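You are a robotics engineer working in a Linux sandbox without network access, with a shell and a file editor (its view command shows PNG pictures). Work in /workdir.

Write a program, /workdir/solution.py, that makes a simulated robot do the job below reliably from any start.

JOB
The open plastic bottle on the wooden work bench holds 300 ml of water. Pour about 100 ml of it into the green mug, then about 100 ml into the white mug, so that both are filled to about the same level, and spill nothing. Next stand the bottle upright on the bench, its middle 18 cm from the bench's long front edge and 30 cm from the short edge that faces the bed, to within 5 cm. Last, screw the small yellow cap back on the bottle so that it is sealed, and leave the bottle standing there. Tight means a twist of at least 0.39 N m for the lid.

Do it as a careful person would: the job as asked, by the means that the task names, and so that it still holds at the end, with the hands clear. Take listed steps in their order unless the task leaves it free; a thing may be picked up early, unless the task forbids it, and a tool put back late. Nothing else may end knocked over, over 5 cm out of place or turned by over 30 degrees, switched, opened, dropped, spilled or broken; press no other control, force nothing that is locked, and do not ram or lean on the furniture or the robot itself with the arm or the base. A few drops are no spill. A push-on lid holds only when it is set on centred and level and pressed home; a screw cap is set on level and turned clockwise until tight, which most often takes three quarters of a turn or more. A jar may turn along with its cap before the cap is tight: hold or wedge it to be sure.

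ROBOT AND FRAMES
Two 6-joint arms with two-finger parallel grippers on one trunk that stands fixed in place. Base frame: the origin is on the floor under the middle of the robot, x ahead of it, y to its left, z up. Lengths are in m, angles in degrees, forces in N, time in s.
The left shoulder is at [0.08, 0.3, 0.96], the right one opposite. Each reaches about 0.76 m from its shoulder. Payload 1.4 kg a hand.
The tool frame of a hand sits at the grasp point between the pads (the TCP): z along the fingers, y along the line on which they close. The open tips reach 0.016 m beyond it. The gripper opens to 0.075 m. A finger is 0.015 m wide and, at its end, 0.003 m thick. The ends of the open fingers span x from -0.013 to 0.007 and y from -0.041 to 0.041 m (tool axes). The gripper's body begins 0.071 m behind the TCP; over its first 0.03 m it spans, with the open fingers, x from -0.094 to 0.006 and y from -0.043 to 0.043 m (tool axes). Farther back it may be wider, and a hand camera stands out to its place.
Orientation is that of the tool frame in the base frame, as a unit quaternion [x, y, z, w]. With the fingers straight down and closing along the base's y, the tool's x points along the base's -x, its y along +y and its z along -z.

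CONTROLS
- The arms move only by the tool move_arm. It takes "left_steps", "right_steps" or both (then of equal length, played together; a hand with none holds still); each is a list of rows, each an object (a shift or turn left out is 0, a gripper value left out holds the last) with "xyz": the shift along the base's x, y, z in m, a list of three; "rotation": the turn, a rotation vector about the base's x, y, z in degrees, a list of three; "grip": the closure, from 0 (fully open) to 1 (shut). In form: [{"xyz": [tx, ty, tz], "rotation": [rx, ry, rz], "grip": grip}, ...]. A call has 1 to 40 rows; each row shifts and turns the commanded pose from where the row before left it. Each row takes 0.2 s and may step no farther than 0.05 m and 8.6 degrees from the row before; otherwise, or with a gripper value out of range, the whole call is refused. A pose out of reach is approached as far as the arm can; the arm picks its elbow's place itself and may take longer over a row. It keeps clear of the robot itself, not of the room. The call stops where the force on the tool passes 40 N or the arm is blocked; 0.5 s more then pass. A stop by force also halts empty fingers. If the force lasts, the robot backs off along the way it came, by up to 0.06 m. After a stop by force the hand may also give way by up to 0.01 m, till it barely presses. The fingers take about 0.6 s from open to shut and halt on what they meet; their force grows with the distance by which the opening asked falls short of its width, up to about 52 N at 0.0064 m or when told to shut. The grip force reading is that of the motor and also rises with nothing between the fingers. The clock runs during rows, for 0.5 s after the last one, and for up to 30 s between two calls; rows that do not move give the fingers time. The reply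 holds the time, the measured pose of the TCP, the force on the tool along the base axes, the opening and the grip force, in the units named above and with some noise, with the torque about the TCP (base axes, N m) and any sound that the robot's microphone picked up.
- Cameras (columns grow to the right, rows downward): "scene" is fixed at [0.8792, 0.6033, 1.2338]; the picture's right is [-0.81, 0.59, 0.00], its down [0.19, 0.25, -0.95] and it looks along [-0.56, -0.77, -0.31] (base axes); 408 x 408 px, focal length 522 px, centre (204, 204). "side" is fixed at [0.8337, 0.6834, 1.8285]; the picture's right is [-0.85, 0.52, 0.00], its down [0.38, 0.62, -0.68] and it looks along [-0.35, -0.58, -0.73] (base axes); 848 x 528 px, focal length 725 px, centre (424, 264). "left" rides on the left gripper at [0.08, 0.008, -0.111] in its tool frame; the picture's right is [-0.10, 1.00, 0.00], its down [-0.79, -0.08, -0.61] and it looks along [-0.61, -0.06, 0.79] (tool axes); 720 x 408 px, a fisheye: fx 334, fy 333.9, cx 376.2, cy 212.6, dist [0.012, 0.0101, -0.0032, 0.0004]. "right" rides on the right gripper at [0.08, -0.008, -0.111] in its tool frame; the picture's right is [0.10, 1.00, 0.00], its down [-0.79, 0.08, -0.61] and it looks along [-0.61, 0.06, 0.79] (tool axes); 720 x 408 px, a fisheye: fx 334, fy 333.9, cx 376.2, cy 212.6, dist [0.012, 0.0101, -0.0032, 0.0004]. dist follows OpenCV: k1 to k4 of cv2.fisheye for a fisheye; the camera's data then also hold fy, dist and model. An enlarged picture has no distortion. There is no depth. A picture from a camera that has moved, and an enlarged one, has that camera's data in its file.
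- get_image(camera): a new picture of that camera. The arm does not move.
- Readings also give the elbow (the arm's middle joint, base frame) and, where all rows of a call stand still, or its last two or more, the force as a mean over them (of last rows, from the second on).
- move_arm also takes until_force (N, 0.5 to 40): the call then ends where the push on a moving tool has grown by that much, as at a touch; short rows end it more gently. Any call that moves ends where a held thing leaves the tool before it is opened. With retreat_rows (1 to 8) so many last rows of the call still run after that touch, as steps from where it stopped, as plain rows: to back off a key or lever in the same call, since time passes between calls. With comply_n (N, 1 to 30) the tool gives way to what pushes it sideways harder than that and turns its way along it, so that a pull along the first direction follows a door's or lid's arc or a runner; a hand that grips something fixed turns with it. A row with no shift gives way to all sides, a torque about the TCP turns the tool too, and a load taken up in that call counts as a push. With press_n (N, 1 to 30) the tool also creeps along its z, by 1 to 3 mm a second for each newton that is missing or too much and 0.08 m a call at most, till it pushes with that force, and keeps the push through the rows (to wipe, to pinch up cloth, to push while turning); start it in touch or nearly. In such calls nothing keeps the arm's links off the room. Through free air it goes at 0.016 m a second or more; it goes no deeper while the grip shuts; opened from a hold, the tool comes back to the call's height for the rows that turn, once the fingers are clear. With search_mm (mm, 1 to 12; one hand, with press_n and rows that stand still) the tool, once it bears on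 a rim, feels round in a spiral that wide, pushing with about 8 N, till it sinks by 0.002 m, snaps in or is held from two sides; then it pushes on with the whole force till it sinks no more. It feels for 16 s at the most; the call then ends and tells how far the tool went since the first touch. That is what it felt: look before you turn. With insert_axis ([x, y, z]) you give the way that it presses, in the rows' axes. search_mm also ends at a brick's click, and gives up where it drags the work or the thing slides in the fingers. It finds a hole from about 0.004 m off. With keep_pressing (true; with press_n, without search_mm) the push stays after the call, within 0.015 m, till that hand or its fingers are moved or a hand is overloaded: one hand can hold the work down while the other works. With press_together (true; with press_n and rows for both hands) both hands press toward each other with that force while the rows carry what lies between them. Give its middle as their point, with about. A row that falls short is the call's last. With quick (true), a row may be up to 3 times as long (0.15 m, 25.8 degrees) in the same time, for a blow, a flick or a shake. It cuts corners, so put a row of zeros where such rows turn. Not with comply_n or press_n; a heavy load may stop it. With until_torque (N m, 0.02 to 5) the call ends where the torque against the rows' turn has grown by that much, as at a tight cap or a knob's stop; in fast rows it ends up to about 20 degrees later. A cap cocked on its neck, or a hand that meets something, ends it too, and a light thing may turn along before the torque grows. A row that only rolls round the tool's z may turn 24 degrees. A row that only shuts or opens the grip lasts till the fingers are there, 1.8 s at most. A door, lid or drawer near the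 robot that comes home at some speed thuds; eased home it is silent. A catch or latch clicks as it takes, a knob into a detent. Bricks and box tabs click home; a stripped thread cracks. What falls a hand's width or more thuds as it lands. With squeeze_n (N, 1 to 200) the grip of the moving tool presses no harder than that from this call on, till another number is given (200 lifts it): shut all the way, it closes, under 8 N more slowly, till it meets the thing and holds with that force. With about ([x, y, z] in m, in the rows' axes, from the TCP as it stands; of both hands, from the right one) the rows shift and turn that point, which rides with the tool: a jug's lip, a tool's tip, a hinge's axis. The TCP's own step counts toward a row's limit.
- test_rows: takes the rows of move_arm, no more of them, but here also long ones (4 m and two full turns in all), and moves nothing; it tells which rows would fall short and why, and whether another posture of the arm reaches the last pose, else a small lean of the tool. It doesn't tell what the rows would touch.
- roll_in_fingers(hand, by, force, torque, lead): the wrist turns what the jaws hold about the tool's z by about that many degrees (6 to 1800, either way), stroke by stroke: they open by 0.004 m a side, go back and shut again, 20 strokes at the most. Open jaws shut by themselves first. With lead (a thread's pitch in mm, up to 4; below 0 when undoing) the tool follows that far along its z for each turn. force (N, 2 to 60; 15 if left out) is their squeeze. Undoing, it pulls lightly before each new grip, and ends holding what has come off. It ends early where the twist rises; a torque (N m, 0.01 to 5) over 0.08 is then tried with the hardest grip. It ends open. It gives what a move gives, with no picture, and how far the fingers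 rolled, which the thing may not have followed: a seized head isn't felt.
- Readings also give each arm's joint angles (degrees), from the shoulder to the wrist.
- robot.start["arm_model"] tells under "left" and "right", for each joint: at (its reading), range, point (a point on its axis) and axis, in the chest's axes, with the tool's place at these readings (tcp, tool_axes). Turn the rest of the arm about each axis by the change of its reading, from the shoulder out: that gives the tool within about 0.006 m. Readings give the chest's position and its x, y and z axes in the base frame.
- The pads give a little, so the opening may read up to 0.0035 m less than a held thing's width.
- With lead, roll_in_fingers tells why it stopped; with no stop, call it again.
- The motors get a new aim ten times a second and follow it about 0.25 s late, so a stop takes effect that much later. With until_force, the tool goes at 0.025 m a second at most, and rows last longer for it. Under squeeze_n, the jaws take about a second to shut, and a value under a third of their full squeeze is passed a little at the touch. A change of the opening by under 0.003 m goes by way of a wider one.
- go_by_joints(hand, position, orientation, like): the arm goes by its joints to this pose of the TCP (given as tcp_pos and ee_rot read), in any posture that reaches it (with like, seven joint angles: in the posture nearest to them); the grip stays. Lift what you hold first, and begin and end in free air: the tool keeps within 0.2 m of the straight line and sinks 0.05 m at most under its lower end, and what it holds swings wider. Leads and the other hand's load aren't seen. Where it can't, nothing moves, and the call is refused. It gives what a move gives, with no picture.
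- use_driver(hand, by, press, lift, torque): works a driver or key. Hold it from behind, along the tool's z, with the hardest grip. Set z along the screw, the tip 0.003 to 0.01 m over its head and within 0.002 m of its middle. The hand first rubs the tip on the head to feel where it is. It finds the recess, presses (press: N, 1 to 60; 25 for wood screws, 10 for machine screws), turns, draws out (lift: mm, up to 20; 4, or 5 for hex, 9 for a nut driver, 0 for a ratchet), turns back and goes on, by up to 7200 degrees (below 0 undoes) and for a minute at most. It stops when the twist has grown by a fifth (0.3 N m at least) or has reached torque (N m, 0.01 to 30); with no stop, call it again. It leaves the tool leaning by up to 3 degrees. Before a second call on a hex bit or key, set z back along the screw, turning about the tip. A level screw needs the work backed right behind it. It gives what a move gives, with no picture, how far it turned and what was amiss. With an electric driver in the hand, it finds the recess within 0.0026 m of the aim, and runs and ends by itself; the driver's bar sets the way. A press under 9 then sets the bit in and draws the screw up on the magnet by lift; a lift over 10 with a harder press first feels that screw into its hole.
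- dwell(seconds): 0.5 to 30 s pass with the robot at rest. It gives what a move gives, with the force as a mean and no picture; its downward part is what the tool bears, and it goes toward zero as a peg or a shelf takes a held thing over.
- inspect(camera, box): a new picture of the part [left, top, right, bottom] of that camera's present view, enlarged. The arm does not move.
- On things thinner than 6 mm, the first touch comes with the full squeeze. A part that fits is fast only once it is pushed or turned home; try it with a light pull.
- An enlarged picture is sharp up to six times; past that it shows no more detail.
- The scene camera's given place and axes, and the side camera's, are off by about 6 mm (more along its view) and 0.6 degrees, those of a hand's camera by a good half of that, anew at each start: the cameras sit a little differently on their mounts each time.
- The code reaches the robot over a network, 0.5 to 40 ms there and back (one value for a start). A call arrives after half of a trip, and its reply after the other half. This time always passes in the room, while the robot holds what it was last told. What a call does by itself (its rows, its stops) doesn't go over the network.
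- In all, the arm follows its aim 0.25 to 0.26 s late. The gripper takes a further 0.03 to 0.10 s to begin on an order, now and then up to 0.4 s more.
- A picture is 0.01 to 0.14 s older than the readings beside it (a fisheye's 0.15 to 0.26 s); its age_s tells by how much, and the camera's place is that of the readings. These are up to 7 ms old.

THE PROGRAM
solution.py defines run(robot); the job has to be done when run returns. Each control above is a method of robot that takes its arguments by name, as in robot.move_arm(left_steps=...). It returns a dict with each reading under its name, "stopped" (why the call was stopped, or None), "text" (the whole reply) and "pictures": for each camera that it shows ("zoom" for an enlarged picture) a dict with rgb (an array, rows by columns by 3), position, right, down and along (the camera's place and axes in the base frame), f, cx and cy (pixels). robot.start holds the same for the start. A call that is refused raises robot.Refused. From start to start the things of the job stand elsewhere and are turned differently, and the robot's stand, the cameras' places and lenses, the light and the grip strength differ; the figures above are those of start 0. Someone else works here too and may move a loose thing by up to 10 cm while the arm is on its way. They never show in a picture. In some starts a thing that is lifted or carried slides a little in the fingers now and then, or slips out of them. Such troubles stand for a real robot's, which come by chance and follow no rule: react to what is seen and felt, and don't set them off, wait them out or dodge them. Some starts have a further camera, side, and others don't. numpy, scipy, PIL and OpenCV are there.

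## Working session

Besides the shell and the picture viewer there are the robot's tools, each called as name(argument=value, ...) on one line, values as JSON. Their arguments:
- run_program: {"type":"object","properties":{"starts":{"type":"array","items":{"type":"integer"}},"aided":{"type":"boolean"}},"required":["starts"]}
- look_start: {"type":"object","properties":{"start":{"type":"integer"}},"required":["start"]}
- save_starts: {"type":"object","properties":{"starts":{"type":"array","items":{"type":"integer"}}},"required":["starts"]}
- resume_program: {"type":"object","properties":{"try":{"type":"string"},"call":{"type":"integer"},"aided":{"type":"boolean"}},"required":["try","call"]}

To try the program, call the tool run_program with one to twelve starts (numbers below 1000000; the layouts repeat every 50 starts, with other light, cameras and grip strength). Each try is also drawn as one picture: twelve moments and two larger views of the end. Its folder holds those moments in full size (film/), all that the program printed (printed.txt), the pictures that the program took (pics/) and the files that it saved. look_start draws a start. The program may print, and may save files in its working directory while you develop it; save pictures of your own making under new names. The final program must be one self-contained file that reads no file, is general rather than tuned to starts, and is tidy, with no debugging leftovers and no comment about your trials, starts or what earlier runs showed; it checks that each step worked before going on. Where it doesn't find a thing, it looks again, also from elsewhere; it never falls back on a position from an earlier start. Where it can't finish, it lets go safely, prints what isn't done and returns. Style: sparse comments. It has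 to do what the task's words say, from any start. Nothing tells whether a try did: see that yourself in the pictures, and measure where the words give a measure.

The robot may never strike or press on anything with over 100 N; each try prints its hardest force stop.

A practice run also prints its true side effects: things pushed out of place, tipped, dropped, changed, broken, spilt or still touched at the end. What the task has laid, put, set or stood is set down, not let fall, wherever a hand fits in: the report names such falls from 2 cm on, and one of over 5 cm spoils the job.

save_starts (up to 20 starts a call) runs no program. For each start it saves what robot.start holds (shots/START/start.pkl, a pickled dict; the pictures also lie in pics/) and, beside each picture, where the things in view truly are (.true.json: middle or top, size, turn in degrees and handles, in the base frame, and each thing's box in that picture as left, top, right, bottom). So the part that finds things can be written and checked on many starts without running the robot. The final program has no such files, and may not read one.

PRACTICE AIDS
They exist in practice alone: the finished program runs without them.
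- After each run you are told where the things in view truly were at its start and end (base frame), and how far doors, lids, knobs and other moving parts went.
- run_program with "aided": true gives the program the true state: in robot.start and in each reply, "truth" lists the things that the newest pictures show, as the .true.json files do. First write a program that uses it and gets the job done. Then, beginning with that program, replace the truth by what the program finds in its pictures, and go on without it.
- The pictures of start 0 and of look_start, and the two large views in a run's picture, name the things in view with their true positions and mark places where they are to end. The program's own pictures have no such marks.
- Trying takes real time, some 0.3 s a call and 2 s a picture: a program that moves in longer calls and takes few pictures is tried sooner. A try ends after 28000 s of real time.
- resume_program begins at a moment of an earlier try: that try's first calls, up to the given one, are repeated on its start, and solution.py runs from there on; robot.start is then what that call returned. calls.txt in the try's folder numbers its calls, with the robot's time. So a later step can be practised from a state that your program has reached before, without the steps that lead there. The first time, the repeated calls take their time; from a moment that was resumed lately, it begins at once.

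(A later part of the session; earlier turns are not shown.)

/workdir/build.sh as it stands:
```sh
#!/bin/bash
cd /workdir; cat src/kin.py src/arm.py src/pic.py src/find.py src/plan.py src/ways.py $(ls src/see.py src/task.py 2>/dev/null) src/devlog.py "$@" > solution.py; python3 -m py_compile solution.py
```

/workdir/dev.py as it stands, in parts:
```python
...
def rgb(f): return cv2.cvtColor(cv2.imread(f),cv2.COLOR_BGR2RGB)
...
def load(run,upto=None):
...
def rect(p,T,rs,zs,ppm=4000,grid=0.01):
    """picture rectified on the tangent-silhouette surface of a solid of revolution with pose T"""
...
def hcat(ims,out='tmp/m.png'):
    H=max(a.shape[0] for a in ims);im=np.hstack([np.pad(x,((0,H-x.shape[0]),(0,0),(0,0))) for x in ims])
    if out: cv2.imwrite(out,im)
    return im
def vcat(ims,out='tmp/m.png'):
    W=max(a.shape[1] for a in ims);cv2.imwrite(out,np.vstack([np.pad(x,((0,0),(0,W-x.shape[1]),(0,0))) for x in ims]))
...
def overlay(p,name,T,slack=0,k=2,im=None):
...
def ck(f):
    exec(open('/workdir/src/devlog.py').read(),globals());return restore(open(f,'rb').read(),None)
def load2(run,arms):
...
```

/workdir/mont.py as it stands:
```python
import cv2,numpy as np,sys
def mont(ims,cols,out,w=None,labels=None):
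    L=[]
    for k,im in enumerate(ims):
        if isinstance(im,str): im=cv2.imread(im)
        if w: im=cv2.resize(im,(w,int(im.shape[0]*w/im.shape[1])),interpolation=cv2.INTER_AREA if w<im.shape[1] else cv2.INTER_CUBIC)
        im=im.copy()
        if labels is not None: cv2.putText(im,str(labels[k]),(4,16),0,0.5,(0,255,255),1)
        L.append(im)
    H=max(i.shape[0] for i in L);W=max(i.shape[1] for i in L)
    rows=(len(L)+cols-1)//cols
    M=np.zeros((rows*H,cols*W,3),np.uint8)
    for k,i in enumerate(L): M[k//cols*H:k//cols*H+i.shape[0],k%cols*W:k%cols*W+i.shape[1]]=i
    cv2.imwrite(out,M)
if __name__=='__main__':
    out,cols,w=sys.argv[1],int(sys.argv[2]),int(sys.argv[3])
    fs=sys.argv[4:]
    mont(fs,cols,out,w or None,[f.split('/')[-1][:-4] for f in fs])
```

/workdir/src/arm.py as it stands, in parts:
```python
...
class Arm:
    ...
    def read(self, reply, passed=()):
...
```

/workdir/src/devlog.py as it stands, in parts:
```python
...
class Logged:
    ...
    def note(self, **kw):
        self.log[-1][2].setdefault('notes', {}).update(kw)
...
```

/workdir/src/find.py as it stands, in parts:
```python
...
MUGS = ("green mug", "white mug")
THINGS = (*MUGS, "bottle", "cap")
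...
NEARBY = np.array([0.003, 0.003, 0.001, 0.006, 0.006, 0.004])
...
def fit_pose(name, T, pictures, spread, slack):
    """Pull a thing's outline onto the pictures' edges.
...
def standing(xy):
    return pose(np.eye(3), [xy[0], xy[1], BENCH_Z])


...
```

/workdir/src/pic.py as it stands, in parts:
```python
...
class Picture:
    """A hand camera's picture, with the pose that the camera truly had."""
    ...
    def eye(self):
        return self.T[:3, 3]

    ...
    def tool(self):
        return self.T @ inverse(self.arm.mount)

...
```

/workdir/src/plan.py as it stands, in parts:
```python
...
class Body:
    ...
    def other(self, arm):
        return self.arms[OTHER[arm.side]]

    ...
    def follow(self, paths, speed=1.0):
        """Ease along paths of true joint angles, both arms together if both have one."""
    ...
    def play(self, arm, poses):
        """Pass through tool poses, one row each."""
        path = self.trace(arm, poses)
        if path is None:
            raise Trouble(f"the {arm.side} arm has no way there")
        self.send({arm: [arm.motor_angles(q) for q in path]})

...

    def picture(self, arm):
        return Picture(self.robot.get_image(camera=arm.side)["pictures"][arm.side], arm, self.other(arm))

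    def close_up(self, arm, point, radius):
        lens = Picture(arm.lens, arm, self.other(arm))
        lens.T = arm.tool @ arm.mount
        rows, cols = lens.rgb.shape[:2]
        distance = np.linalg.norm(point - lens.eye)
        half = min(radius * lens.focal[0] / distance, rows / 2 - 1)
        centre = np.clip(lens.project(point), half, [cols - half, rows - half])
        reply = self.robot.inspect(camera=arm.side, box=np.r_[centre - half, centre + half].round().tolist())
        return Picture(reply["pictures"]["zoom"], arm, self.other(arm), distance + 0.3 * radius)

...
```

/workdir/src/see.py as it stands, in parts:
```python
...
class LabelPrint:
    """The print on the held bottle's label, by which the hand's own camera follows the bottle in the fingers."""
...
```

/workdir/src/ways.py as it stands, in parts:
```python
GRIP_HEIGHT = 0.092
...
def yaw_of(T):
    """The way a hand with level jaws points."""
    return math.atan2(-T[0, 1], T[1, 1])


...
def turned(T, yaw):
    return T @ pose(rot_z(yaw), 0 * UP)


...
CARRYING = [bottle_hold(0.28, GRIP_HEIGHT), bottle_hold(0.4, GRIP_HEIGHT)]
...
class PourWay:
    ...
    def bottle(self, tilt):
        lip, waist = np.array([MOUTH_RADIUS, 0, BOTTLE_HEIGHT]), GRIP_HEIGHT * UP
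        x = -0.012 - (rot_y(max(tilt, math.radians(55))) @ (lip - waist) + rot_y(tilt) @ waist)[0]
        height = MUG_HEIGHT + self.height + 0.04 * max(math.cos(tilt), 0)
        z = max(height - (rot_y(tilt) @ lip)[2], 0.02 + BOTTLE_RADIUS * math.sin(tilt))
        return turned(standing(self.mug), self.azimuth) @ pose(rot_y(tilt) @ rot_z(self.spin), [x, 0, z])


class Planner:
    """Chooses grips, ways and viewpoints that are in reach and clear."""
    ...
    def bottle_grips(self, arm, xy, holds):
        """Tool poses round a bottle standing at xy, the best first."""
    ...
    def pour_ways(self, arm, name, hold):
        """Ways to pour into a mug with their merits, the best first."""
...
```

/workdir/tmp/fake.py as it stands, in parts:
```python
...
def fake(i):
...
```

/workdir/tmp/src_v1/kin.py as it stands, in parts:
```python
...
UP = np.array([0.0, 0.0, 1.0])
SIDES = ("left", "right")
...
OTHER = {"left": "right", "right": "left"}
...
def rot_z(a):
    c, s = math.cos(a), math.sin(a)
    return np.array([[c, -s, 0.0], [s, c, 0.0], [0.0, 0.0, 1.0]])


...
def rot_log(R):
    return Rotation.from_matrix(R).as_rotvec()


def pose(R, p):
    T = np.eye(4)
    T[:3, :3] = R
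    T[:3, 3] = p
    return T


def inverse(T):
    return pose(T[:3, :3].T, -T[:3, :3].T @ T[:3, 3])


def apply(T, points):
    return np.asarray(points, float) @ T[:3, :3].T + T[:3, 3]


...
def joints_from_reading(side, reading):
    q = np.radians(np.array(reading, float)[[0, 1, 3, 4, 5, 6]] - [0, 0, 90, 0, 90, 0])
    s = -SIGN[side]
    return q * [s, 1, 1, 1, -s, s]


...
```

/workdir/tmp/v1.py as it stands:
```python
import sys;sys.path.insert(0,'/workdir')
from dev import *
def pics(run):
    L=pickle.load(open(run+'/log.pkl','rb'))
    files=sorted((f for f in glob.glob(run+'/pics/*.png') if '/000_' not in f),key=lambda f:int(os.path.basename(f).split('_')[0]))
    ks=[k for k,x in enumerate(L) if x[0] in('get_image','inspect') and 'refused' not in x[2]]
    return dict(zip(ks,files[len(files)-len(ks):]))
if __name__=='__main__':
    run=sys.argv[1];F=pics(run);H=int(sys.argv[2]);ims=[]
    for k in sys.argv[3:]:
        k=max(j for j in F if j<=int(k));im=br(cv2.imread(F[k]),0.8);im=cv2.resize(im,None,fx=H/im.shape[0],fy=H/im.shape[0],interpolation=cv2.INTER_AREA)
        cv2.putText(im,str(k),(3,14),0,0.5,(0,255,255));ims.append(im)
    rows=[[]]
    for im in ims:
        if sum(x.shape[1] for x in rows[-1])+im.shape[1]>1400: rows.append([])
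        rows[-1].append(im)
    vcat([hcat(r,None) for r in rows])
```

View /workdir/tmp/m.png

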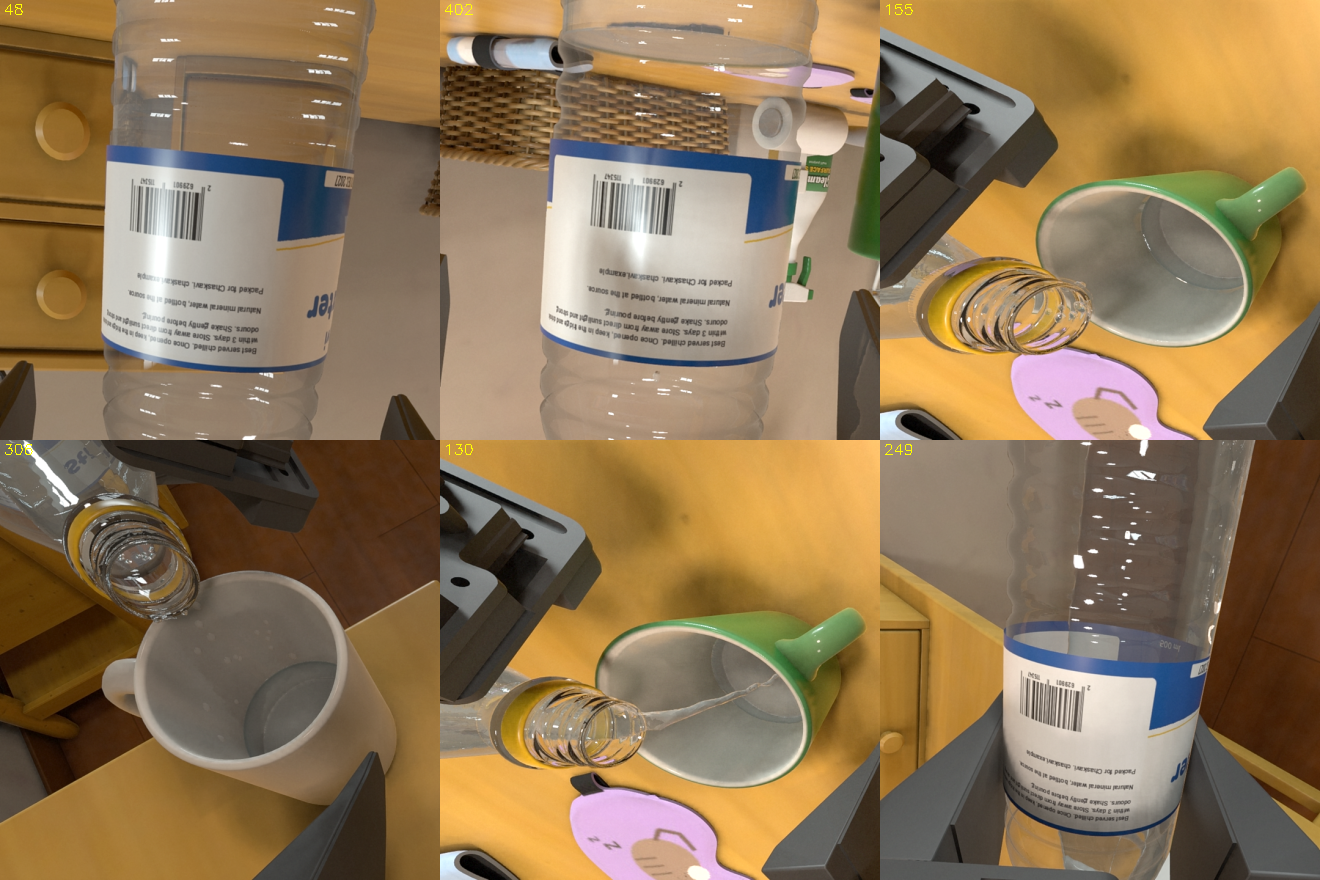

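```bash
cd /workdir; cat >> dev.py <<'E'
def load3(run,calls=None):
    """pictures of a whole-task run, with the calibration of its first checkpoint"""
    job=ck(sorted(glob.glob(run+'/ck_step1_*'))[0]);arms=job.body.arms
    L=pickle.load(open(run+'/log.pkl','rb'));P={};n=0
    files=sorted((f for f in glob.glob(run+'/pics/*.png') if '/000_' not in f),key=lambda f:int(os.path.basename(f).split('_')[0]))
    for k,(name,kw,o) in enumerate(L):
        if 'left_tcp_pos' in o and name in('move_arm','dwell','start'):
            for a in SIDES: arms[a].read(o)
        for a,st in o.get('notes',{}).get('state',{}).items(): arms[a].load,arms[a].held,arms[a].play=st
        if name in('get_image','inspect') and 'refused' not in o:
            P[k]=None
    ks=list(P);files=dict(zip(ks,files[len(files)-len(ks):]));P={}
    for k,(name,kw,o) in enumerate(L):
        if 'left_tcp_pos' in o and name in('move_arm','dwell','start'):
            for a in SIDES: arms[a].read(o)
        for a,st in o.get('notes',{}).get('state',{}).items(): arms[a].load,arms[a].held,arms[a].play=st
        if k in files and (calls is None or (calls(k,name,kw) if callable(calls) else k in calls)):
            a=kw['camera'];d=dict(list(o['pictures'].values())[0]);d['rgb']=rgb(files[k])
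            p=Picture(d,arms[a],arms[OTHER[a]],o.get('notes',{}).get('depth',math.inf));p.call=k;p.file=files[k];p.truth=o.get('truth');p.notes=o.get('notes',{});P[k]=p
    return job,P,L
E
python3 - <<'E'
p='src/plan.py';s=open(p).read()
s=s.replace("""    def picture(self, arm):
        return Picture(self.robot.get_image(camera=arm.side)["pictures"][arm.side], arm, self.other(arm))
""","""    def picture(self, arm):
        reply = self.robot.get_image(camera=arm.side)
        note_state(self)  #DEV
        return Picture(reply["pictures"][arm.side], arm, self.other(arm))
""")
s=s.replace("""        return Picture(reply["pictures"]["zoom"]""","""        note_state(self, depth=distance + 0.3 * radius, point=point, radius=radius)  #DEV
        return Picture(reply["pictures"]["zoom"]""")
open(p,'w').write(s)
open('src/devlog.py','a').write('''
def note_state(body, **kw):
    body.robot.note(state={a: (x.load, x.held, x.play.copy()) for a, x in body.arms.items()}, place=dict(body.scene.place), **kw)
''')
E
cat > tmp/v2.py <<'E'
import sys;sys.path.insert(0,'/workdir')
from dev import *
job,P,L=load3('runs/021_start0',[402])
p=P[402];T=fit_pose('label',standing([0.466,0.002]),[p],NEARBY,0.006)[0]
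a=rect(p,T,(-0.04,0.04),(0.015,0.12),4000)
job,P,L=load3('runs/021_start34',[394,31,32,27,28])
p=P[394];T=fit_pose('label',standing([0.464,0.003]),[p],NEARBY,0.006)[0]
b=rect(p,T,(-0.04,0.04),(0.015,0.12),4000)
print(P.keys())
for k,(n,kw,o) in enumerate(L[:36]):
    print(k,n,o.get('time'),[x['centre'] for x in o.get('truth',[]) if x['name']=='mug' and x['centre'][1]>0])
ims=[overlay(P[k],'green mug',standing(job.scene.place['green mug']),0,1) for k in (31,32)]
vcat([hcat([a,b],None),hcat(ims,None)])
E
python3 tmp/v2.py | tail -12
```

```text
24 get_image None [[0.349, 0.254, 0.807]]
25 get_image None [[0.349, 0.254, 0.807]]
26 move_arm 44.6 [[0.349, 0.254, 0.807]]
27 get_image None [[0.349, 0.254, 0.807]]
28 get_image None [[0.349, 0.254, 0.807]]
29 move_arm 49.9 [[0.349, 0.254, 0.807]]
30 move_arm 53.7 [[0.349, 0.254, 0.807]]
31 get_image None [[0.349, 0.254, 0.807]]
32 get_image None [[0.349, 0.254, 0.807]]
33 move_arm 55.4 [[0.349, 0.254, 0.807]]
34 get_image None [[0.349, 0.254, 0.807]]
35 get_image None [[0.349, 0.254, 0.807]]
```

View /workdir/tmp/m.png

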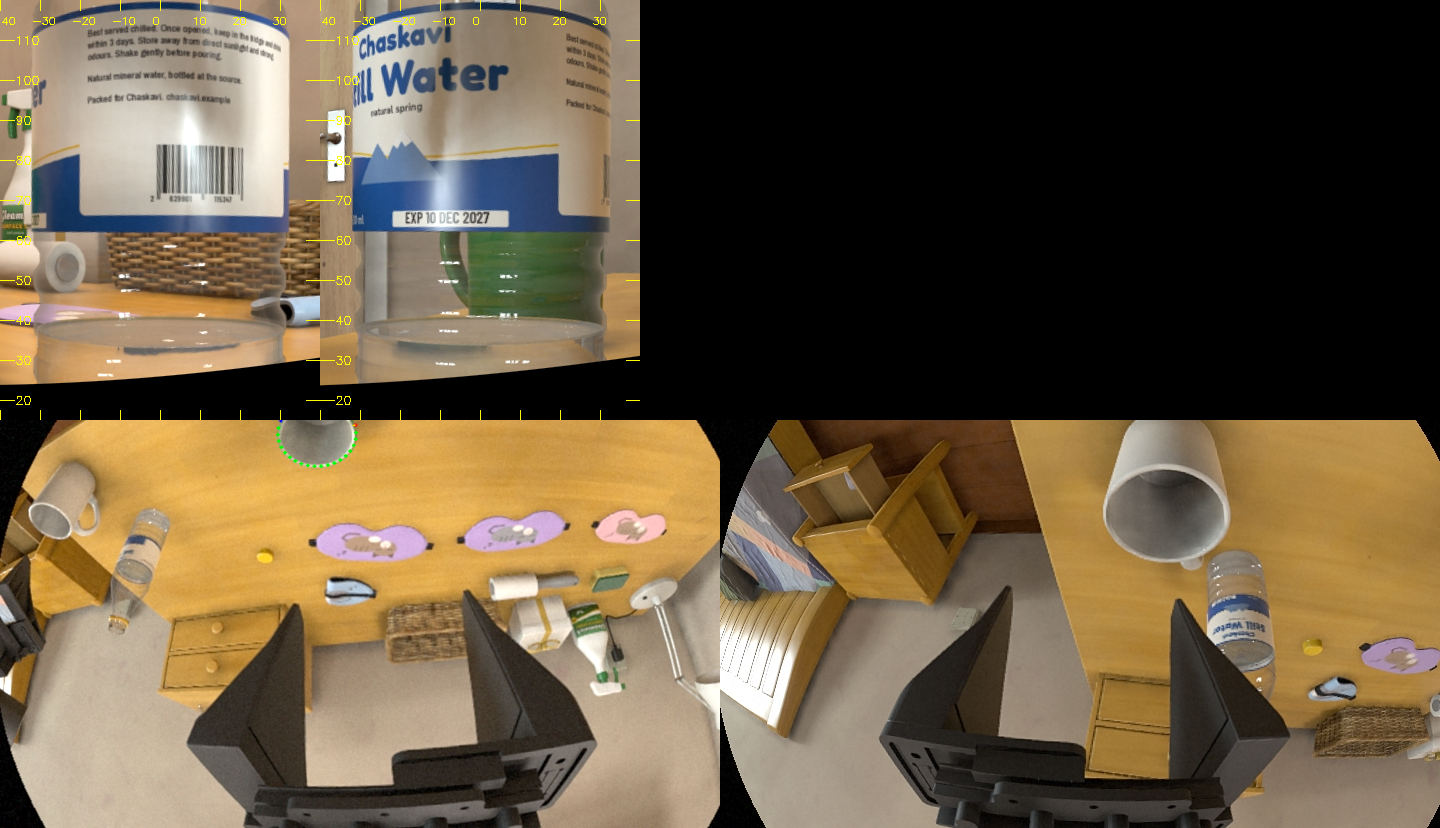

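```bash
cd /workdir; cat > tmp/mv.py <<'E'
import sys,pickle,numpy as np
for run in sys.argv[1:]:
    L=pickle.load(open(run+'/log.pkl','rb'));last={}
    for k,(n,kw,o) in enumerate(L):
        for x in o.get('truth',[]):
            key=x['name']+('L' if x['centre'][1]>0 else 'R') if x['name']=='mug' else x['name']
            if key[:3]=='mug':
                if key in last and np.linalg.norm(np.array(x['centre'])-last[key])>0.002: print(run,k,n,list(kw),o.get('time'),key,last[key],x['centre'],x['tilt'])
                last[key]=x['centre']
E
python3 tmp/mv.py runs/021_start34; ls -la --time-style=full-iso runs/021_start34/ runs/020_start0 | head -40; ls -la --time-style=full-iso solution.py; grep level runs/021_start34/say.txt | awk '{print $2,$3,$4,$5,$6}' | tr '\n' ';' | cut -c1-3500
```

```text
runs/021_start34 75 move_arm ['left_steps'] 94.1 mugL [0.349, 0.254, 0.807] [0.387, 0.287, 0.807] 0
runs/020_start0:
total 1584
drwxr-xr-x  4 agent agent    4096 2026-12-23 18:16:17.864481478 +0000 .
drwxr-xr-x 30 agent agent    4096 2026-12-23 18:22:19.152496716 +0000 ..
-rw-r--r--  1 agent agent    2799 1970-01-01 00:00:00.000000000 +0000 calls.txt
-rw-r--r--  1 agent agent    3812 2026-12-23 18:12:38.031102653 +0000 ck_step1_28.pkl
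drwxr-xr-x  2 agent agent    4096 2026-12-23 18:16:17.848481477 +0000 film
-rw-r--r--  1 agent agent 1044312 1970-01-01 00:00:00.000000000 +0000 film.png
-rw-r--r--  1 agent agent  447887 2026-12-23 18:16:03.920480890 +0000 log.pkl
drwxr-xr-x  2 agent agent    4096 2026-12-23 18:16:03.435887419 +0000 pics
-rw-r--r--  1 agent agent     295 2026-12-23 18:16:03.917729614 +0000 printed.txt
-rw-r--r--  1 agent agent    2698 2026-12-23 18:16:03.917729614 +0000 say.txt
-rw-r--r--  1 agent agent   90710 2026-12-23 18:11:22.508469020 +0000 solution.py

runs/021_start34/:
total 3488
drwxr-xr-x  4 agent agent    4096 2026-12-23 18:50:14.052567361 +0000 .
drwxr-xr-x 30 agent agent    4096 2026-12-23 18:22:19.152496716 +0000 ..
-rw-r--r--  1 agent agent   11376 1970-01-01 00:00:00.000000000 +0000 calls.txt
-rw-r--r--  1 agent agent   46966 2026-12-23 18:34:40.177263665 +0000 ck_pour_210.pkl
-rw-r--r--  1 agent agent   47395 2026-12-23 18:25:08.204983598 +0000 ck_pour_75.pkl
-rw-r--r--  1 agent agent   47414 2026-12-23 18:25:54.044146435 +0000 ck_pour_86.pkl
-rw-r--r--  1 agent agent   47127 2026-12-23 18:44:22.288552524 +0000 ck_seat_402.pkl
-rw-r--r--  1 agent agent   47142 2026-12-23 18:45:44.775822262 +0000 ck_seat_445.pkl
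-rw-r--r--  1 agent agent    3775 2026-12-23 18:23:26.743984618 +0000 ck_step1_28.pkl
-rw-r--r--  1 agent agent   47212 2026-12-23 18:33:10.384524184 +0000 ck_step2_179.pkl
-rw-r--r--  1 agent agent   46692 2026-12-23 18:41:09.824544406 +0000 ck_step3_298.pkl
-rw-r--r--  1 agent agent   46371 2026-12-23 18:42:28.979505998 +0000 ck_step4_334.pkl
-rw-r--r--  1 agent agent   46485 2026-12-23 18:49:35.848565749 +0000 ck_step5_554.pkl
drwxr-xr-x  2 agent agent    4096 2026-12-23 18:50:13.896567354 +0000 film
-rw-r--r--  1 agent agent 1043941 1970-01-01 00:00:00.000000000 +0000 film.png
-rw-r--r--  1 agent agent 1897429 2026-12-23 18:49:35.868565750 +0000 log.pkl
drwxr-xr-x  2 agent agent   20480 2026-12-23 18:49:35.739135640 +0000 pics
-rw-r--r--  1 agent agent     254 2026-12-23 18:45:05.048554327 +0000 printed.txt
-rw-r--r--  1 agent agent   26486 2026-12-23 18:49:35.820565748 +0000 say.txt
-rw-r--r--  1 agent agent   90828 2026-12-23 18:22:19.158185737 +0000 solution.py
-rw-r--r-- 1 agent agent 90828 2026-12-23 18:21:29.256617124 +0000 solution.py
115.7 0.0 0.3453 None 0.0029;121.4 50 49.3964 None 0.0029;123.5 68 67.2745 None 0.0027;124.9 74 73.6866 None 0.0021;127.3 79.0 78.6579 None 0.003;128.1 79.45 79.0518 None 0.0029;128.9 79.9 79.5651 None 0.0021;129.7 80.35 80.1528 None 0.0031;130.8 80.8 80.5829 None 0.0032;131.6 81.25 80.6312 None 0.0019;132.4 81.7 81.2776 None 0.0029;133.2 82.15 81.8252 None 0.0022;134.2 82.6 82.3549 None 0.0037;135.0 83.05 82.4324 None 0.0021;135.8 83.5 83.1443 None 0.0031;136.8 83.95 83.8782 None 0.005;137.8 84.4 84.2826 None 0.0198;138.6 84.85 84.5712 31.0813 0.0463;139.4 85.3 85.0159 35.5637 0.05;140.2 85.737 85.3618 42.6151 0.046;141.2 86.035 85.7929 54.815 0.0538;141.9 86.182 85.8753 60.2181 0.056;142.7 86.262 85.8688 68.6144 0.0527;143.5 86.342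 85.7945 73.5512 0.0573;144.6 86.422 86.0263 80.7549 0.0539;145.4 86.502 86.0326 82.0377 0.058;146.2 86.582 86.0303 86.3314 0.0646;146.9 86.662 86.2239 84.107 0.0511;147.7 86.7467 86.2459 86.6096 0.0578;148.5 86.8267 86.2461 94.195 0.0643;149.3 86.9067 86.251 95.6547 0.0644;150.1 86.9867 86.4038 97.2479 0.0724;153.6 77.9867 78.4199 93.7257 0.0736;153.6 77.9867 78.4199 92.7341 0.0723;156.6 85.9867 85.5282 93.3208 0.0682;157.4 86.0667 85.6077 93.4918 0.0659;158.2 86.1467 85.6046 94.129 0.0692;158.9 86.2267 85.6048 92.8488 0.066;159.7 86.3067 86.1142 94.0213 0.0658;160.5 86.3867 86.1247 102.8317 0.0587;164.2 77.3867 78.1717 95.8462 0.0696;164.2 77.3867 78.1717 95.9747 0.0694;204.6 0.0 1.0516 None 0.0019;210.6 50 48.9971 None 0.0023;213.4 68 67.5099 None 0.0019;214.6 74 73.5827 None 0.0017;218.9 83.5672 83.379 None 0.0024;219.7 84.0172 83.742 None 0.0025;220.5 84.4672 83.9658 None 0.0025;221.3 84.9172 84.5936 None 0.002;222.2 85.3672 85.0311 None 0.0021;223.0 85.8172 85.5454 None 0.0018;223.8 86.2672 86.2528 None 0.0015;224.6 86.7172 86.3248 None 0.0022;225.6 87.1672 87.0874 None 0.0032;226.3 87.6172 87.4999 None 0.0019;227.1 88.0672 88.1145 None 0.0016;227.9 88.5172 88.186 None 0.0029;228.9 88.9672 88.7437 None 0.0138;229.6 89.4172 89.2564 24.5304 0.0272;230.4 89.8672 89.6049 29.8963 0.0309;231.2 90.3172 90.158 42.0006 0.0592;232.2 90.5105 90.1201 45.9963 0.0622;232.9 90.7233 90.7093 54.7126 0.0598;233.7 90.8555 90.711 58.4935 0.0482;234.5 91.0092 90.7125 63.9652 0.0546;235.4 91.1063 90.736 73.8327 0.0636;236.2 91.1863 90.8085 68.8835 0.064;237.0 91.3051 91.2306 74.5725 0.0526;237.8 91.4174 91.3094 83.2072 0.0462;238.6 91.4974 91.3047 88.0841 0.0572;239.4 91.5774 91.3051 83.548 0.0613;240.2 91.6574 91.3031 87.9777 0.0608;240.9 91.7374 91.6048 87.9903 0.0673;241.7 91.8174 91.6048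 89.1418 0.0665;242.5 91.8974 91.6234 89.1188 0.0627;243.3 91.9774 91.6967 90.5566 0.0657;244.1 92.0574 91.7654 92.4273 0.0671;244.9 92.1374 91.7638 97.4669 0.0627;248.3 83.1374 84.1166 95.9632 0.0702;248.3 83.1374 84.1166 96.1009 0.0683;
```

```bash
cd /workdir
cat > tmp/v3.py <<'E'
import sys;sys.path.insert(0,'/workdir')
from dev import *
for run in sys.argv[1:]:
    say=[l.split() for l in open(run+'/say.txt') if 'sight' in l and (' cap ' in l or ' ring ' in l)]
    calls={(int(l[1])-1):l[2] for l in say}
    job,P,L=load3(run,calls)
    for l in say:
        k=int(l[1])-1;n=l[2];p=P[k];t={x['name']:x for x in p.truth}
        if n=='cap':
            if 'lid' not in t: continue
            X=np.array(t['lid']['centre'])-[0,0,0.0063]
        else:
            X=np.array(t['water bottle']['centre'])-[0,0,0.1065]
        T,good,shown=fit_pose(n,pose(np.eye(3),X),[p],NEARBY,0.006)
        R=rot_z(yaw_of(p.tool))
        print(k,n,p.opening,(T[:3,3]-X)@R*1000,round(good,2),round(shown,2),'in tool',apply(inverse(p.tool),T[:3,3]+(0.213*UP if n=='ring' else 0))@p.tool[:3,:3].T@R*1000)
E
python3 tmp/v3.py runs/021_start0 runs/021_start34; python3 tmp/v1.py runs/021_start34 340 354 359 362 406 409 457 464 468 537
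```

```text
366 cap 0.055 [-1.09   1.128 -0.39 ] 0.76 1.0 in tool [ 20.995  -1.134 -72.749]
374 cap 0.055 [ 5.273  1.114 -2.267] 0.56 1.0 in tool [ 11.402   0.864 -44.179]
377 cap 0.055 [ 8.836  1.852 -1.629] 0.46 1.0 in tool [ 14.785   0.982 -26.4  ]
414 ring 0.0305 [0.786 1.326 1.602] 0.34 0.41 in tool [ 11.282  -0.968 -57.445]
417 ring 0.0305 [-0.718  1.461  2.401] 0.33 0.48 in tool [  4.557  -0.311 -29.455]
426 cap 0.0305 [12.619  1.958 -3.284] 0.42 0.79 in tool [ 18.869  -0.201 -20.965]
426 ring 0.0305 [-0.579  1.523  1.56 ] 0.42 0.52 in tool [  3.92   0.33 -16.32]
428 ring 0.0305 [2.043 1.255 2.057] 0.19 0.41 in tool [  7.397   1.236 -58.782]
431 ring 0.0305 [-0.596  1.345  2.716] 0.3 0.48 in tool [  4.351   0.373 -27.877]
440 cap 0.0305 [11.163  1.554 -2.426] 0.42 0.79 in tool [ 17.739  -0.271 -20.639]
440 ring 0.0305 [-0.26   1.427  1.813] 0.41 0.52 in tool [  0.004  -1.473 -16.6  ]
442 ring 0.0305 [1.399 1.236 1.376] 0.23 0.39 in tool [  4.61    0.275 -58.534]
445 ring 0.0305 [-0.628  1.034  2.505] 0.31 0.48 in tool [  0.909  -0.227 -26.98 ]
453 cap 0.0305 [12.983  1.825 -3.078] 0.44 0.79 in tool [ 19.198  -0.245 -20.957]
453 ring 0.0305 [-0.334  1.804  1.365] 0.45 0.52 in tool [  1.412  -0.08  -16.714]
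455 ring 0.0305 [0.641 1.656 1.322] 0.25 0.41 in tool [  5.801   1.904 -58.275]
458 ring 0.0305 [-1.125  1.825  2.225] 0.3 0.48 in tool [  3.605   1.781 -27.084]
466 cap 0.0305 [11.577  1.605 -1.709] 0.42 0.78 in tool [ 17.52   -0.091 -20.604]
466 ring 0.0305 [-0.753  1.044  2.507] 0.42 0.53 in tool [ 4.318 -0.163 -9.588]
470 cap 0.0505 [ 8.825  1.315 -0.876] 0.46 1.0 in tool [ 14.647  -1.024 -13.591]
486 cap 0.05 [ 7.508  0.309 -0.974] 0.6 1.0 in tool [ 13.292  -2.361 -14.172]
501 cap 0.0505 [ 6.418  0.408 -0.47 ] 0.55 1.0 in tool [ 10.229  -0.874 -13.839]
521 cap 0.0503 [5.159 0.771 0.606] 0.48 1.0 in tool [  9.508  -0.96  -14.337]
541 cap 0.0505 [ 7.76   0.734 -1.072] 0.59 1.0 in tool [ 12.743  -1.022 -15.453]
354 cap 0.0551 [0.599 0.372 1.094] 0.76 1.0 in tool [ 21.514  -4.089 -72.811]
359 cap 0.0551 [-1.207  0.419  0.828] 0.59 1.0 in tool [  3.955   1.07  -43.901]
362 cap 0.0551 [-2.037 -0.079  0.64 ] 0.48 1.0 in tool [  1.909   1.13  -26.211]
406 ring 0.0307 [0. 0. 0.] 0.0 0.0 in tool [  8.925  -3.623 -58.607]
409 ring 0.0307 [0. 0. 0.] 0.0 0.0 in tool [ -4.252   3.275 -27.85 ]
450 ring 0.0307 [0. 0. 0.] 0.0 0.0 in tool [ 12.389  -3.761 -57.292]
457 ring 0.0307 [0. 0. 0.] 0.0 0.0 in tool [ -1.652   2.074 -29.011]
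464 cap 0.0307 [-0.367 -0.643 -1.665] 0.12 0.36 in tool [ -2.682  -0.816 -18.266]
464 ring 0.0307 [0. 0. 0.] 0.0 0.0 in tool [ -0.915  -0.373 -10.801]
468 cap 0.0496 [ 0.112 -0.081 -0.352] 0.3 0.71 in tool [ -0.294  -0.452 -19.114]
483 cap 0.0503 [ 3.438 -0.819 -1.557] 0.26 0.66 in tool [  3.955  -1.181 -21.17 ]
500 cap 0.0503 [ 0.937  0.722 -0.538] 0.25 0.66 in tool [  1.989  -0.901 -19.301]
519 cap 0.0503 [ 1.255 -0.061 -0.343] 0.25 0.62 in tool [  2.239  -0.692 -22.084]
537 cap 0.0503 [ 2.317 -0.359 -1.113] 0.2 0.61 in tool [  5.115  -0.39  -22.067]
```

View /workdir/tmp/m.png

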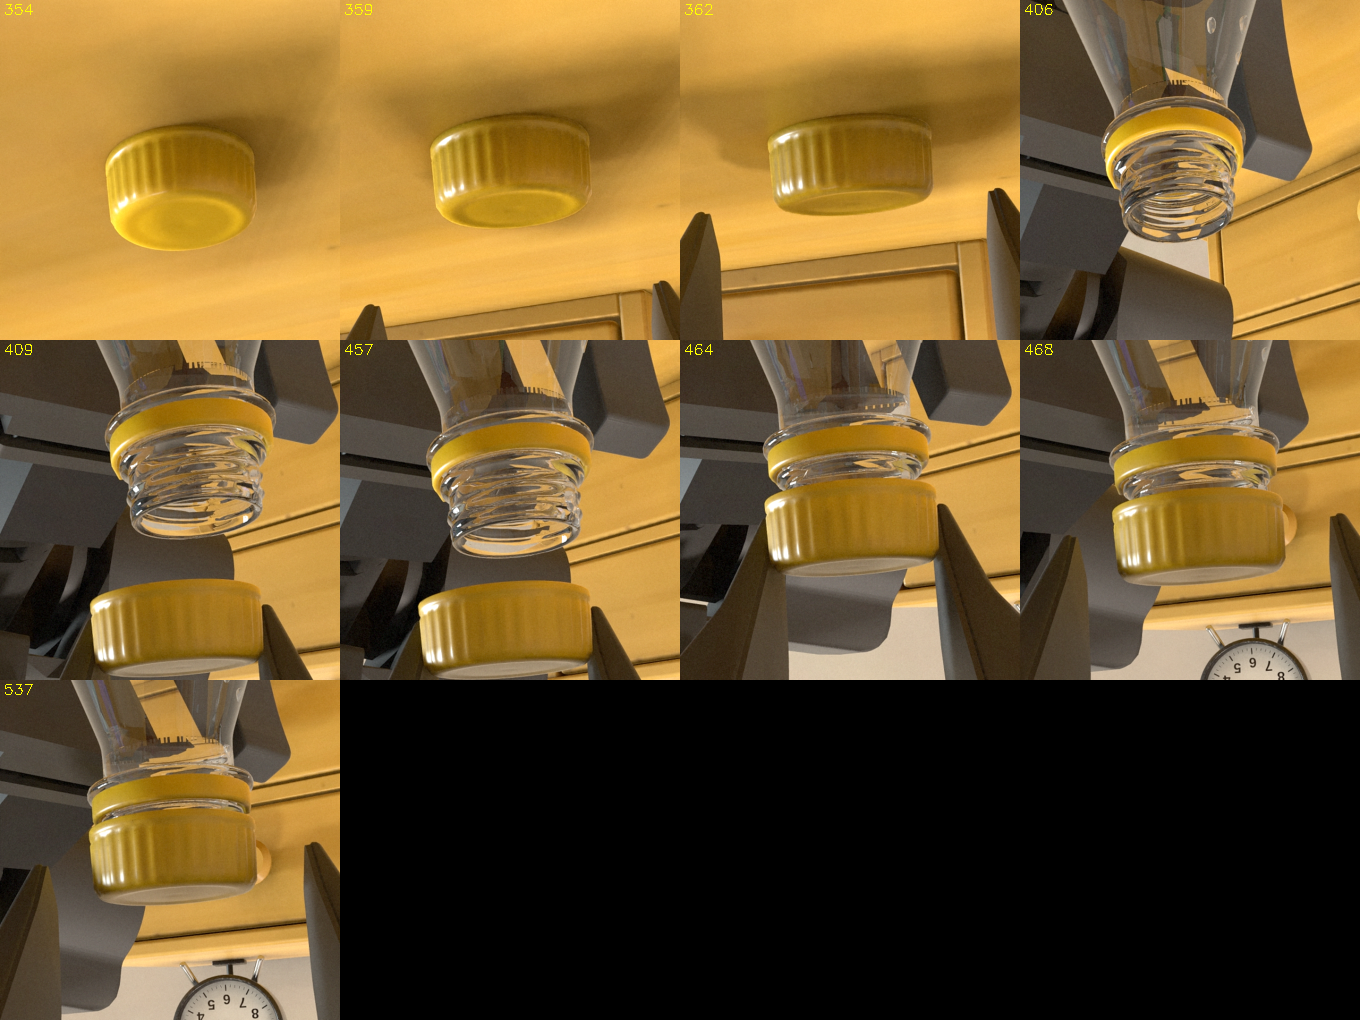

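```bash
cd /workdir; cat tmp/fake.py tmp/t16.py
```

```text
import json
def layout(i):
    o={}
    for f in glob.glob(f'shots/{i}/pics/*.true.json'):
        for x in json.load(open(f))['things']:
            if x['name']=='mug':
                n='green mug' if x['centre'][1]>0 else 'white mug';o[n]=np.array(x['centre'][:2])-0.019*rot_z(rad(x['yaw']))[:2,0];o[n+'h']=rad(x['yaw'])
            elif x['name']=='water bottle': o['bottle']=np.array(x['centre'][:2])
            elif x['name']=='lid': o['cap']=np.array(x['centre'][:2])
            elif x['name']=='front of the bench': o['edges']=np.array(x['top'][:2])-[.13,.75]
    if 'edges' not in o and 'cap' in o: o['edges']=o['cap']-[.36,.38]
    if 'cap' not in o and 'edges' in o: o['cap']=o['edges']+[.36,.38]
    return o
class FakeRobot:
    start=pickle.load(open('shots/0/start.pkl','rb'))
def fake(i):
    B=Body(FakeRobot());o=layout(i);S=B.scene
    if len(o)<7: return None
    S.edges=o['edges']
    for n in THINGS: S.place[n]=o[n]
    for n in list(LOOKS)[:2]: S.handle[n]=o[n+'h']
    r=np.random.default_rng(i)
    for a in B.arms.values(): a.model[3:6]=rad(r.normal(0,2.2,3));a.q=HOME.copy()
    return B
def put(a,q): a.q=q-a.joint_error(q,a.load);a.aim=a.q.copy()
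exec(open('dev.py').read());exec(open('tmp/fake.py').read())
for i in range(int(sys.argv[1]),50,2):
    B=fake(i)
    if B is None: print(i,'?');continue
    PL=Planner(B);S=B.scene;hold=squared_up(inverse(bottle_grip((0,0),0,rad(16)))@standing((0,0)));out=[];t=time.time()
    for n in MUGS:
        for s in SIDES:
            m,w,q=PL.pouring(B.arms[s],n,hold)
            out.append(f'{s[0]} {m:.2f} n{PL.info[0]:2d} e{PL.info[1]:.0f}' if w else s[0]+' -'+' '*11)
    print(f'{i:2d}',' | '.join(out),[len(PL.bottle_grips(B.arms[s],S.place['bottle'])) for s in SIDES],round(time.time()-t),flush=True)
```

```bash
cd /workdir; cat > tmp/t21.py <<'E'
exec(open('dev.py').read());exec(open('tmp/fake.py').read())
for i in range(int(sys.argv[1]),50,4):
    B=fake(i)
    if B is None: print(i,'?');continue
    PL=Planner(B);S=B.scene;hold=CARRYING[0];t=time.time()
    print(i,*[(S.place[n]-S.edges).round(2) for n in THINGS[:3]],S.edges.round(2),[len(PL.bottle_grips(B.arms[s],S.place['bottle'],CARRYING)) for s in SIDES])
    for n in MUGS:
        out=[]
        for s in SIDES:
            W=PL.pour_ways(B.arms[s],n,hold)
            on=[(m,w) for m,w in W if (w.bottle(0)[:2,3]-S.edges).min()>0.04]
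            az=sorted({round(deg(w.azimuth)/10) for m,w in on})
            out.append(f"{s[0]} {len(W)}/{len(on)} {on[0][0] if on else 0:.2f} {','.join(map(str,az))}")
        print('   ',n[0],' | '.join(out),flush=True)
E
(python3 tmp/t21.py 0 > tmp/o0.txt & python3 tmp/t21.py 1 > tmp/o1.txt; wait); cat tmp/o0.txt tmp/o1.txt
```

```text
0 [0.17 0.46] [0.11 0.06] [0.25 0.22] [ 0.28 -0.3 ] [20, 19]
    g l 11/11 0.43 6,7,8,23,24,25,26,27,28,29,30 | r 6/6 0.43 9,10,11,12,13,14
    w l 6/6 0.43 21,22,23,24,25,26 | r 9/4 0.43 27,28,29,30
4 [0.1  0.62] [0.19 0.1 ] [0.23 0.23] [ 0.28 -0.35] [26, 19]
    g l 4/4 0.43 26,27,28,29 | r 4/4 0.43 12,13,14,15
    w l 0/0 0.00  | r 9/9 0.43 0,1,26,27,28,29,30,31,32
8 [0.14 0.56] [0.14 0.1 ] [0.22 0.22] [ 0.33 -0.35] [22, 18]
    g l 8/6 0.43 4,5,6,7,8,9 | r 8/4 0.43 11,12,13,14
    w l 0/0 0.00  | r 8/7 0.43 26,27,28,29,30,31,32
12 [0.17 0.64] [0.16 0.1 ] [0.22 0.22] [ 0.28 -0.35] [26, 18]
    g l 12/12 0.43 6,7,8,9,10,25,26,27,28,29,30,31 | r 0/0 0.00 
    w l 4/4 0.43 1,22,23,24 | r 8/6 0.43 1,27,28,29,30,31
16 [0.25 0.58] [0.23 0.17] [0.23 0.41] [ 0.23 -0.35] [23, 22]
    g l 11/11 0.43 0,3,4,5,6,7,8,9,30,31,34 | r 4/4 0.43 12,13,33,34
    w l 11/11 0.43 0,1,2,3,22,23,24,25,26,27,35 | r 10/10 0.43 1,2,12,27,28,29,30,31,32,33
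20 [0.18 0.45] [0.21 0.12] [0.25 0.28] [ 0.28 -0.35] [16, 15]
    g l 15/15 0.43 0,1,2,3,23,24,25,26,27,28,29,30,31,32,35 | r 10/10 0.43 0,1,12,13,14,31,32,33,34,35
    w l 2/2 0.28 3,23 | r 12/5 0.30 0,2,3,4,35
24 [0.15 0.52] [0.17 0.12] [0.24 0.37] [ 0.28 -0.25] [19, 20]
    g l 12/11 0.43 5,6,7,8,9,10,26,27,28,29,30 | r 2/2 0.34 13,14
    w l 15/14 0.43 0,1,2,3,4,22,23,24,25,26,27,28,34,35 | r 10/10 0.43 1,4,28,29,30,31,32,33,34,35
28 [0.2  0.53] [0.24 0.21] [0.17 0.37] [ 0.33 -0.3 ] [23, 24]
    g l 14/14 0.43 1,2,3,4,5,6,7,8,9,10,30,31,32,33 | r 0/0 0.00 
    w l 9/9 0.43 1,2,3,4,5,24,25,26,27 | r 10/10 0.43 5,6,28,29,30,31,32,33,34,35
32 [0.11 0.44] [0.15 0.14] [0.25 0.36] [ 0.23 -0.3 ] [18, 16]
    g l 1/1 0.37 24 | r 7/7 0.43 8,9,10,11,14,15,16
    w l 3/3 0.43 27,28,33 | r 8/3 0.43 13,29,30
36 [0.12 0.54] [0.24 0.05] [0.25 0.24] [ 0.28 -0.3 ] [26, 21]
    g l 7/7 0.43 6,7,8,9,25,26,27 | r 4/4 0.43 11,12,13,14
    w l 0/0 0.00  | r 12/2 0.39 26,27
40 [0.09 0.51] [0.24 0.11] [0.2  0.22] [ 0.33 -0.25] [26, 23]
    g l 11/8 0.43 7,8,9,10,26,27,28,29 | r 3/3 0.43 12,13,14
    w l 2/2 0.41 24,25 | r 10/8 0.43 28,29,30,31,32,33,34,35
44 [0.15 0.62] [0.24 0.11] [0.18 0.38] [ 0.33 -0.35] [20, 24]
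    g l 10/10 0.43 8,9,10,25,26,27,28,29,30,31 | r 0/0 0.00 
    w l 0/0 0.00  | r 18/11 0.43 3,26,27,28,29,30,31,32,33,34,35
48 [0.19 0.54] [0.13 0.07] [0.19 0.42] [ 0.28 -0.25] [18, 26]
    g l 12/12 0.43 1,4,5,6,7,8,9,10,29,30,31,35 | r 0/0 0.00 
    w l 3/1 0.40 21 | r 8/2 0.43 30,31
1 [0.08 0.6 ] [0.14 0.14] [0.25 0.2 ] [ 0.28 -0.35] [20, 17]
    g l 3/3 0.43 7,8,26 | r 5/5 0.43 11,12,13,14,15
    w l 7/5 0.43 22,23,24,25,26 | r 5/5 0.43 27,28,29,30,31
5 [0.09 0.55] [0.16 0.12] [0.19 0.22] [ 0.28 -0.3 ] [23, 10]
    g l 4/4 0.43 26,27,28,29 | r 1/1 0.40 15
    w l 12/12 0.43 0,1,2,3,4,22,23,24,25,26,27,35 | r 8/8 0.43 1,27,28,29,30,31,32,33
9 [0.07 0.55] [0.19 0.11] [0.21 0.39] [ 0.33 -0.35] [19, 21]
    g l 8/6 0.43 8,9,25,26,27,28 | r 2/1 0.33 9
    w l 0/0 0.00  | r 20/12 0.43 2,3,26,27,28,29,30,31,32,33,34,35
13 [0.13 0.42] [0.19 0.11] [0.24 0.41] [ 0.33 -0.3 ] [9, 11]
    g l 14/9 0.43 23,24,25,26,27,28,29,30,31 | r 9/5 0.43 10,11,13,14,31
    w l 4/4 0.43 2,3,23,24 | r 11/2 0.32 0,3
17 [0.08 0.49] [0.22 0.05] [0.21 0.39] [ 0.28 -0.3 ] [16, 22]
    g l 5/5 0.43 24,25,26,27,28 | r 5/5 0.43 11,12,13,14,15
    w l 0/0 0.00  | r 12/2 0.31 26,35
21 [0.14 0.57] [0.1  0.05] [0.13 0.36] [ 0.38 -0.3 ] [23, 25]
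    g l 19/16 0.43 3,4,5,6,7,8,9,10,26,27,28,29,30,31,32,33 | r 0/0 0.00 
    w l 0/0 0.00  | r 12/0 0.00 
25 [0.19 0.57] [0.14 0.1 ] [0.25 0.24] [ 0.33 -0.3 ] [23, 16]
    g l 11/11 0.43 4,5,6,7,8,9,10,25,26,27,28 | r 0/0 0.00 
    w l 6/2 0.40 22,23 | r 11/1 0.41 32
29 [0.17 0.45] [0.21 0.09] [0.23 0.23] [ 0.33 -0.35] [14, 21]
    g l 20/20 0.43 0,1,2,3,4,5,6,7,8,23,24,25,26,27,28,29,30,31,32,35 | r 14/14 0.43 0,1,8,9,10,11,12,13,14,31,32,33,34,35
    w l 0/0 0.00  | r 20/11 0.43 2,26,27,28,29,30,31,32,33,34,35
33 [0.18 0.52] [0.17 0.11] [0.25 0.42] [ 0.28 -0.3 ] [13, 23]
    g l 10/10 0.43 0,3,4,5,6,7,8,9,30,34 | r 7/7 0.43 11,12,13,14,33,34,35
    w l 10/9 0.43 0,1,2,3,22,23,24,25,26 | r 10/9 0.43 1,2,27,28,29,30,31,32,33
37 [0.06 0.47] [0.13 0.13] [0.25 0.4 ] [ 0.23 -0.35] [21, 16]
    g l 4/4 0.38 23,24,25,26 | r 6/6 0.43 12,13,14,15,16,17
    w l 0/0 0.00  | r 6/2 0.39 28,29
41 [0.2  0.42] [0.17 0.08] [0.22 0.22] [ 0.28 -0.3 ] [19, 19]
    g l 14/14 0.43 0,1,2,3,4,5,6,7,8,29,30,31,32,35 | r 14/14 0.43 0,1,8,9,10,11,12,13,14,31,32,33,34,35
    w l 5/5 0.43 0,22,23,24,25 | r 9/6 0.43 27,28,29,30,31,32
45 [0.24 0.42] [0.14 0.12] [0.22 0.23] [ 0.23 -0.35] [20, 16]
    g l 11/11 0.43 0,1,2,3,4,5,6,7,8,23,35 | r 14/14 0.43 0,1,7,8,9,10,11,12,13,14,32,33,34,35
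    w l 6/6 0.43 21,22,23,24,25,26 | r 2/2 0.43 28,29
49 [0.18 0.58] [0.17 0.07] [0.23 0.24] [ 0.28 -0.35] [26, 19]
    g l 11/11 0.43 5,6,7,8,9,25,26,27,28,29,30 | r 2/2 0.43 12,13
    w l 0/0 0.00  | r 14/7 0.43 1,26,27,28,29,30,31
```

```bash
cd /workdir; cat > tmp/v4.py <<'E'
import sys;sys.path.insert(0,'/workdir')
from dev import *
job,P,L=load3('runs/020_start0',[59,67,99,110])
for a,b,xy in((59,67,[0.5341,-0.08]),(59,67,[0.532,-0.08]),(99,110,[0.524,-0.08]),(99,110,[0.521,-0.08])):
    p=P[a];hold=inverse(p.tool)@turned(standing(xy),yaw_of(p.tool));hold[1,3]-=apply(hold,GRIP_HEIGHT*UP)[1]
    lab=LabelPrint(p,hold);h,ag=lab.follow(P[b],hold)
    T=L[b-1][2]['notes']['tool']['right']@h
    print(ag,deg(rot_log((inverse(hold)@h)[:3,:3])),deg(T[:2,2]),T[:3,3])
L=pickle.load(open('runs/021_start0/log.pkl','rb'))
for k,(n,kw,o) in enumerate(L):
    if n=='move_arm':
        for s in SIDES:
            if len(kw.get(s+'_steps',[]))>14 and o[s+'_grip_width']>0.07: print(k,s,deg(o['notes']['aim'][s]-joints_from_reading(s,o[s+'_joint angles'])).round(1))
E
python3 tmp/v4.py | cut -c1-150 | awk 'NR<5 || NR%2'; python3 tmp/v1.py runs/020_start0 300 59 67 99 110
```

```text
0.8226329 [-1.749 -3.451  3.375] [-4.515  0.268] [ 0.538 -0.079  0.761]
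0.8343263 [-1.407 -2.463  2.305] [-3.467  0.24 ] [ 0.534 -0.08   0.761]
0.82304376 [ 3.484 -0.61  -7.645] [ 0.989 -2.601] [0.546 0.062 0.761]
0.826067 [ 3.496 -0.527 -6.817] [ 1.023 -2.498] [0.546 0.06  0.762]
5 left [-0.1 -0.3  0.  -0.3  0.3  0.3]
8 left [ 0.1 -0.4  0.9 -1.  -0.1  0.6]
11 left [ 0.3  0.5 -0.6 -0.2 -0.4  0.1]
14 left [ 0.3  0.2  0.3 -0.1 -0.6  0. ]
17 left [ 0.4 -0.5  0.9 -0.5  0.  -0.1]
20 left [-0.2 -0.4  0.7 -0.8 -0.5 -0.6]
23 left [-0.2  0.6 -0.4  0.4  0.3  0.6]
76 left [-0.   0.6  0.4 -0.5 -0.4 -0.4]
309 left [ 0.  -0.5  0.5  0.1  0.4  0.2]
555 right [-0.4 -0.7 -0.3  0.4 -0.3  0. ]
```

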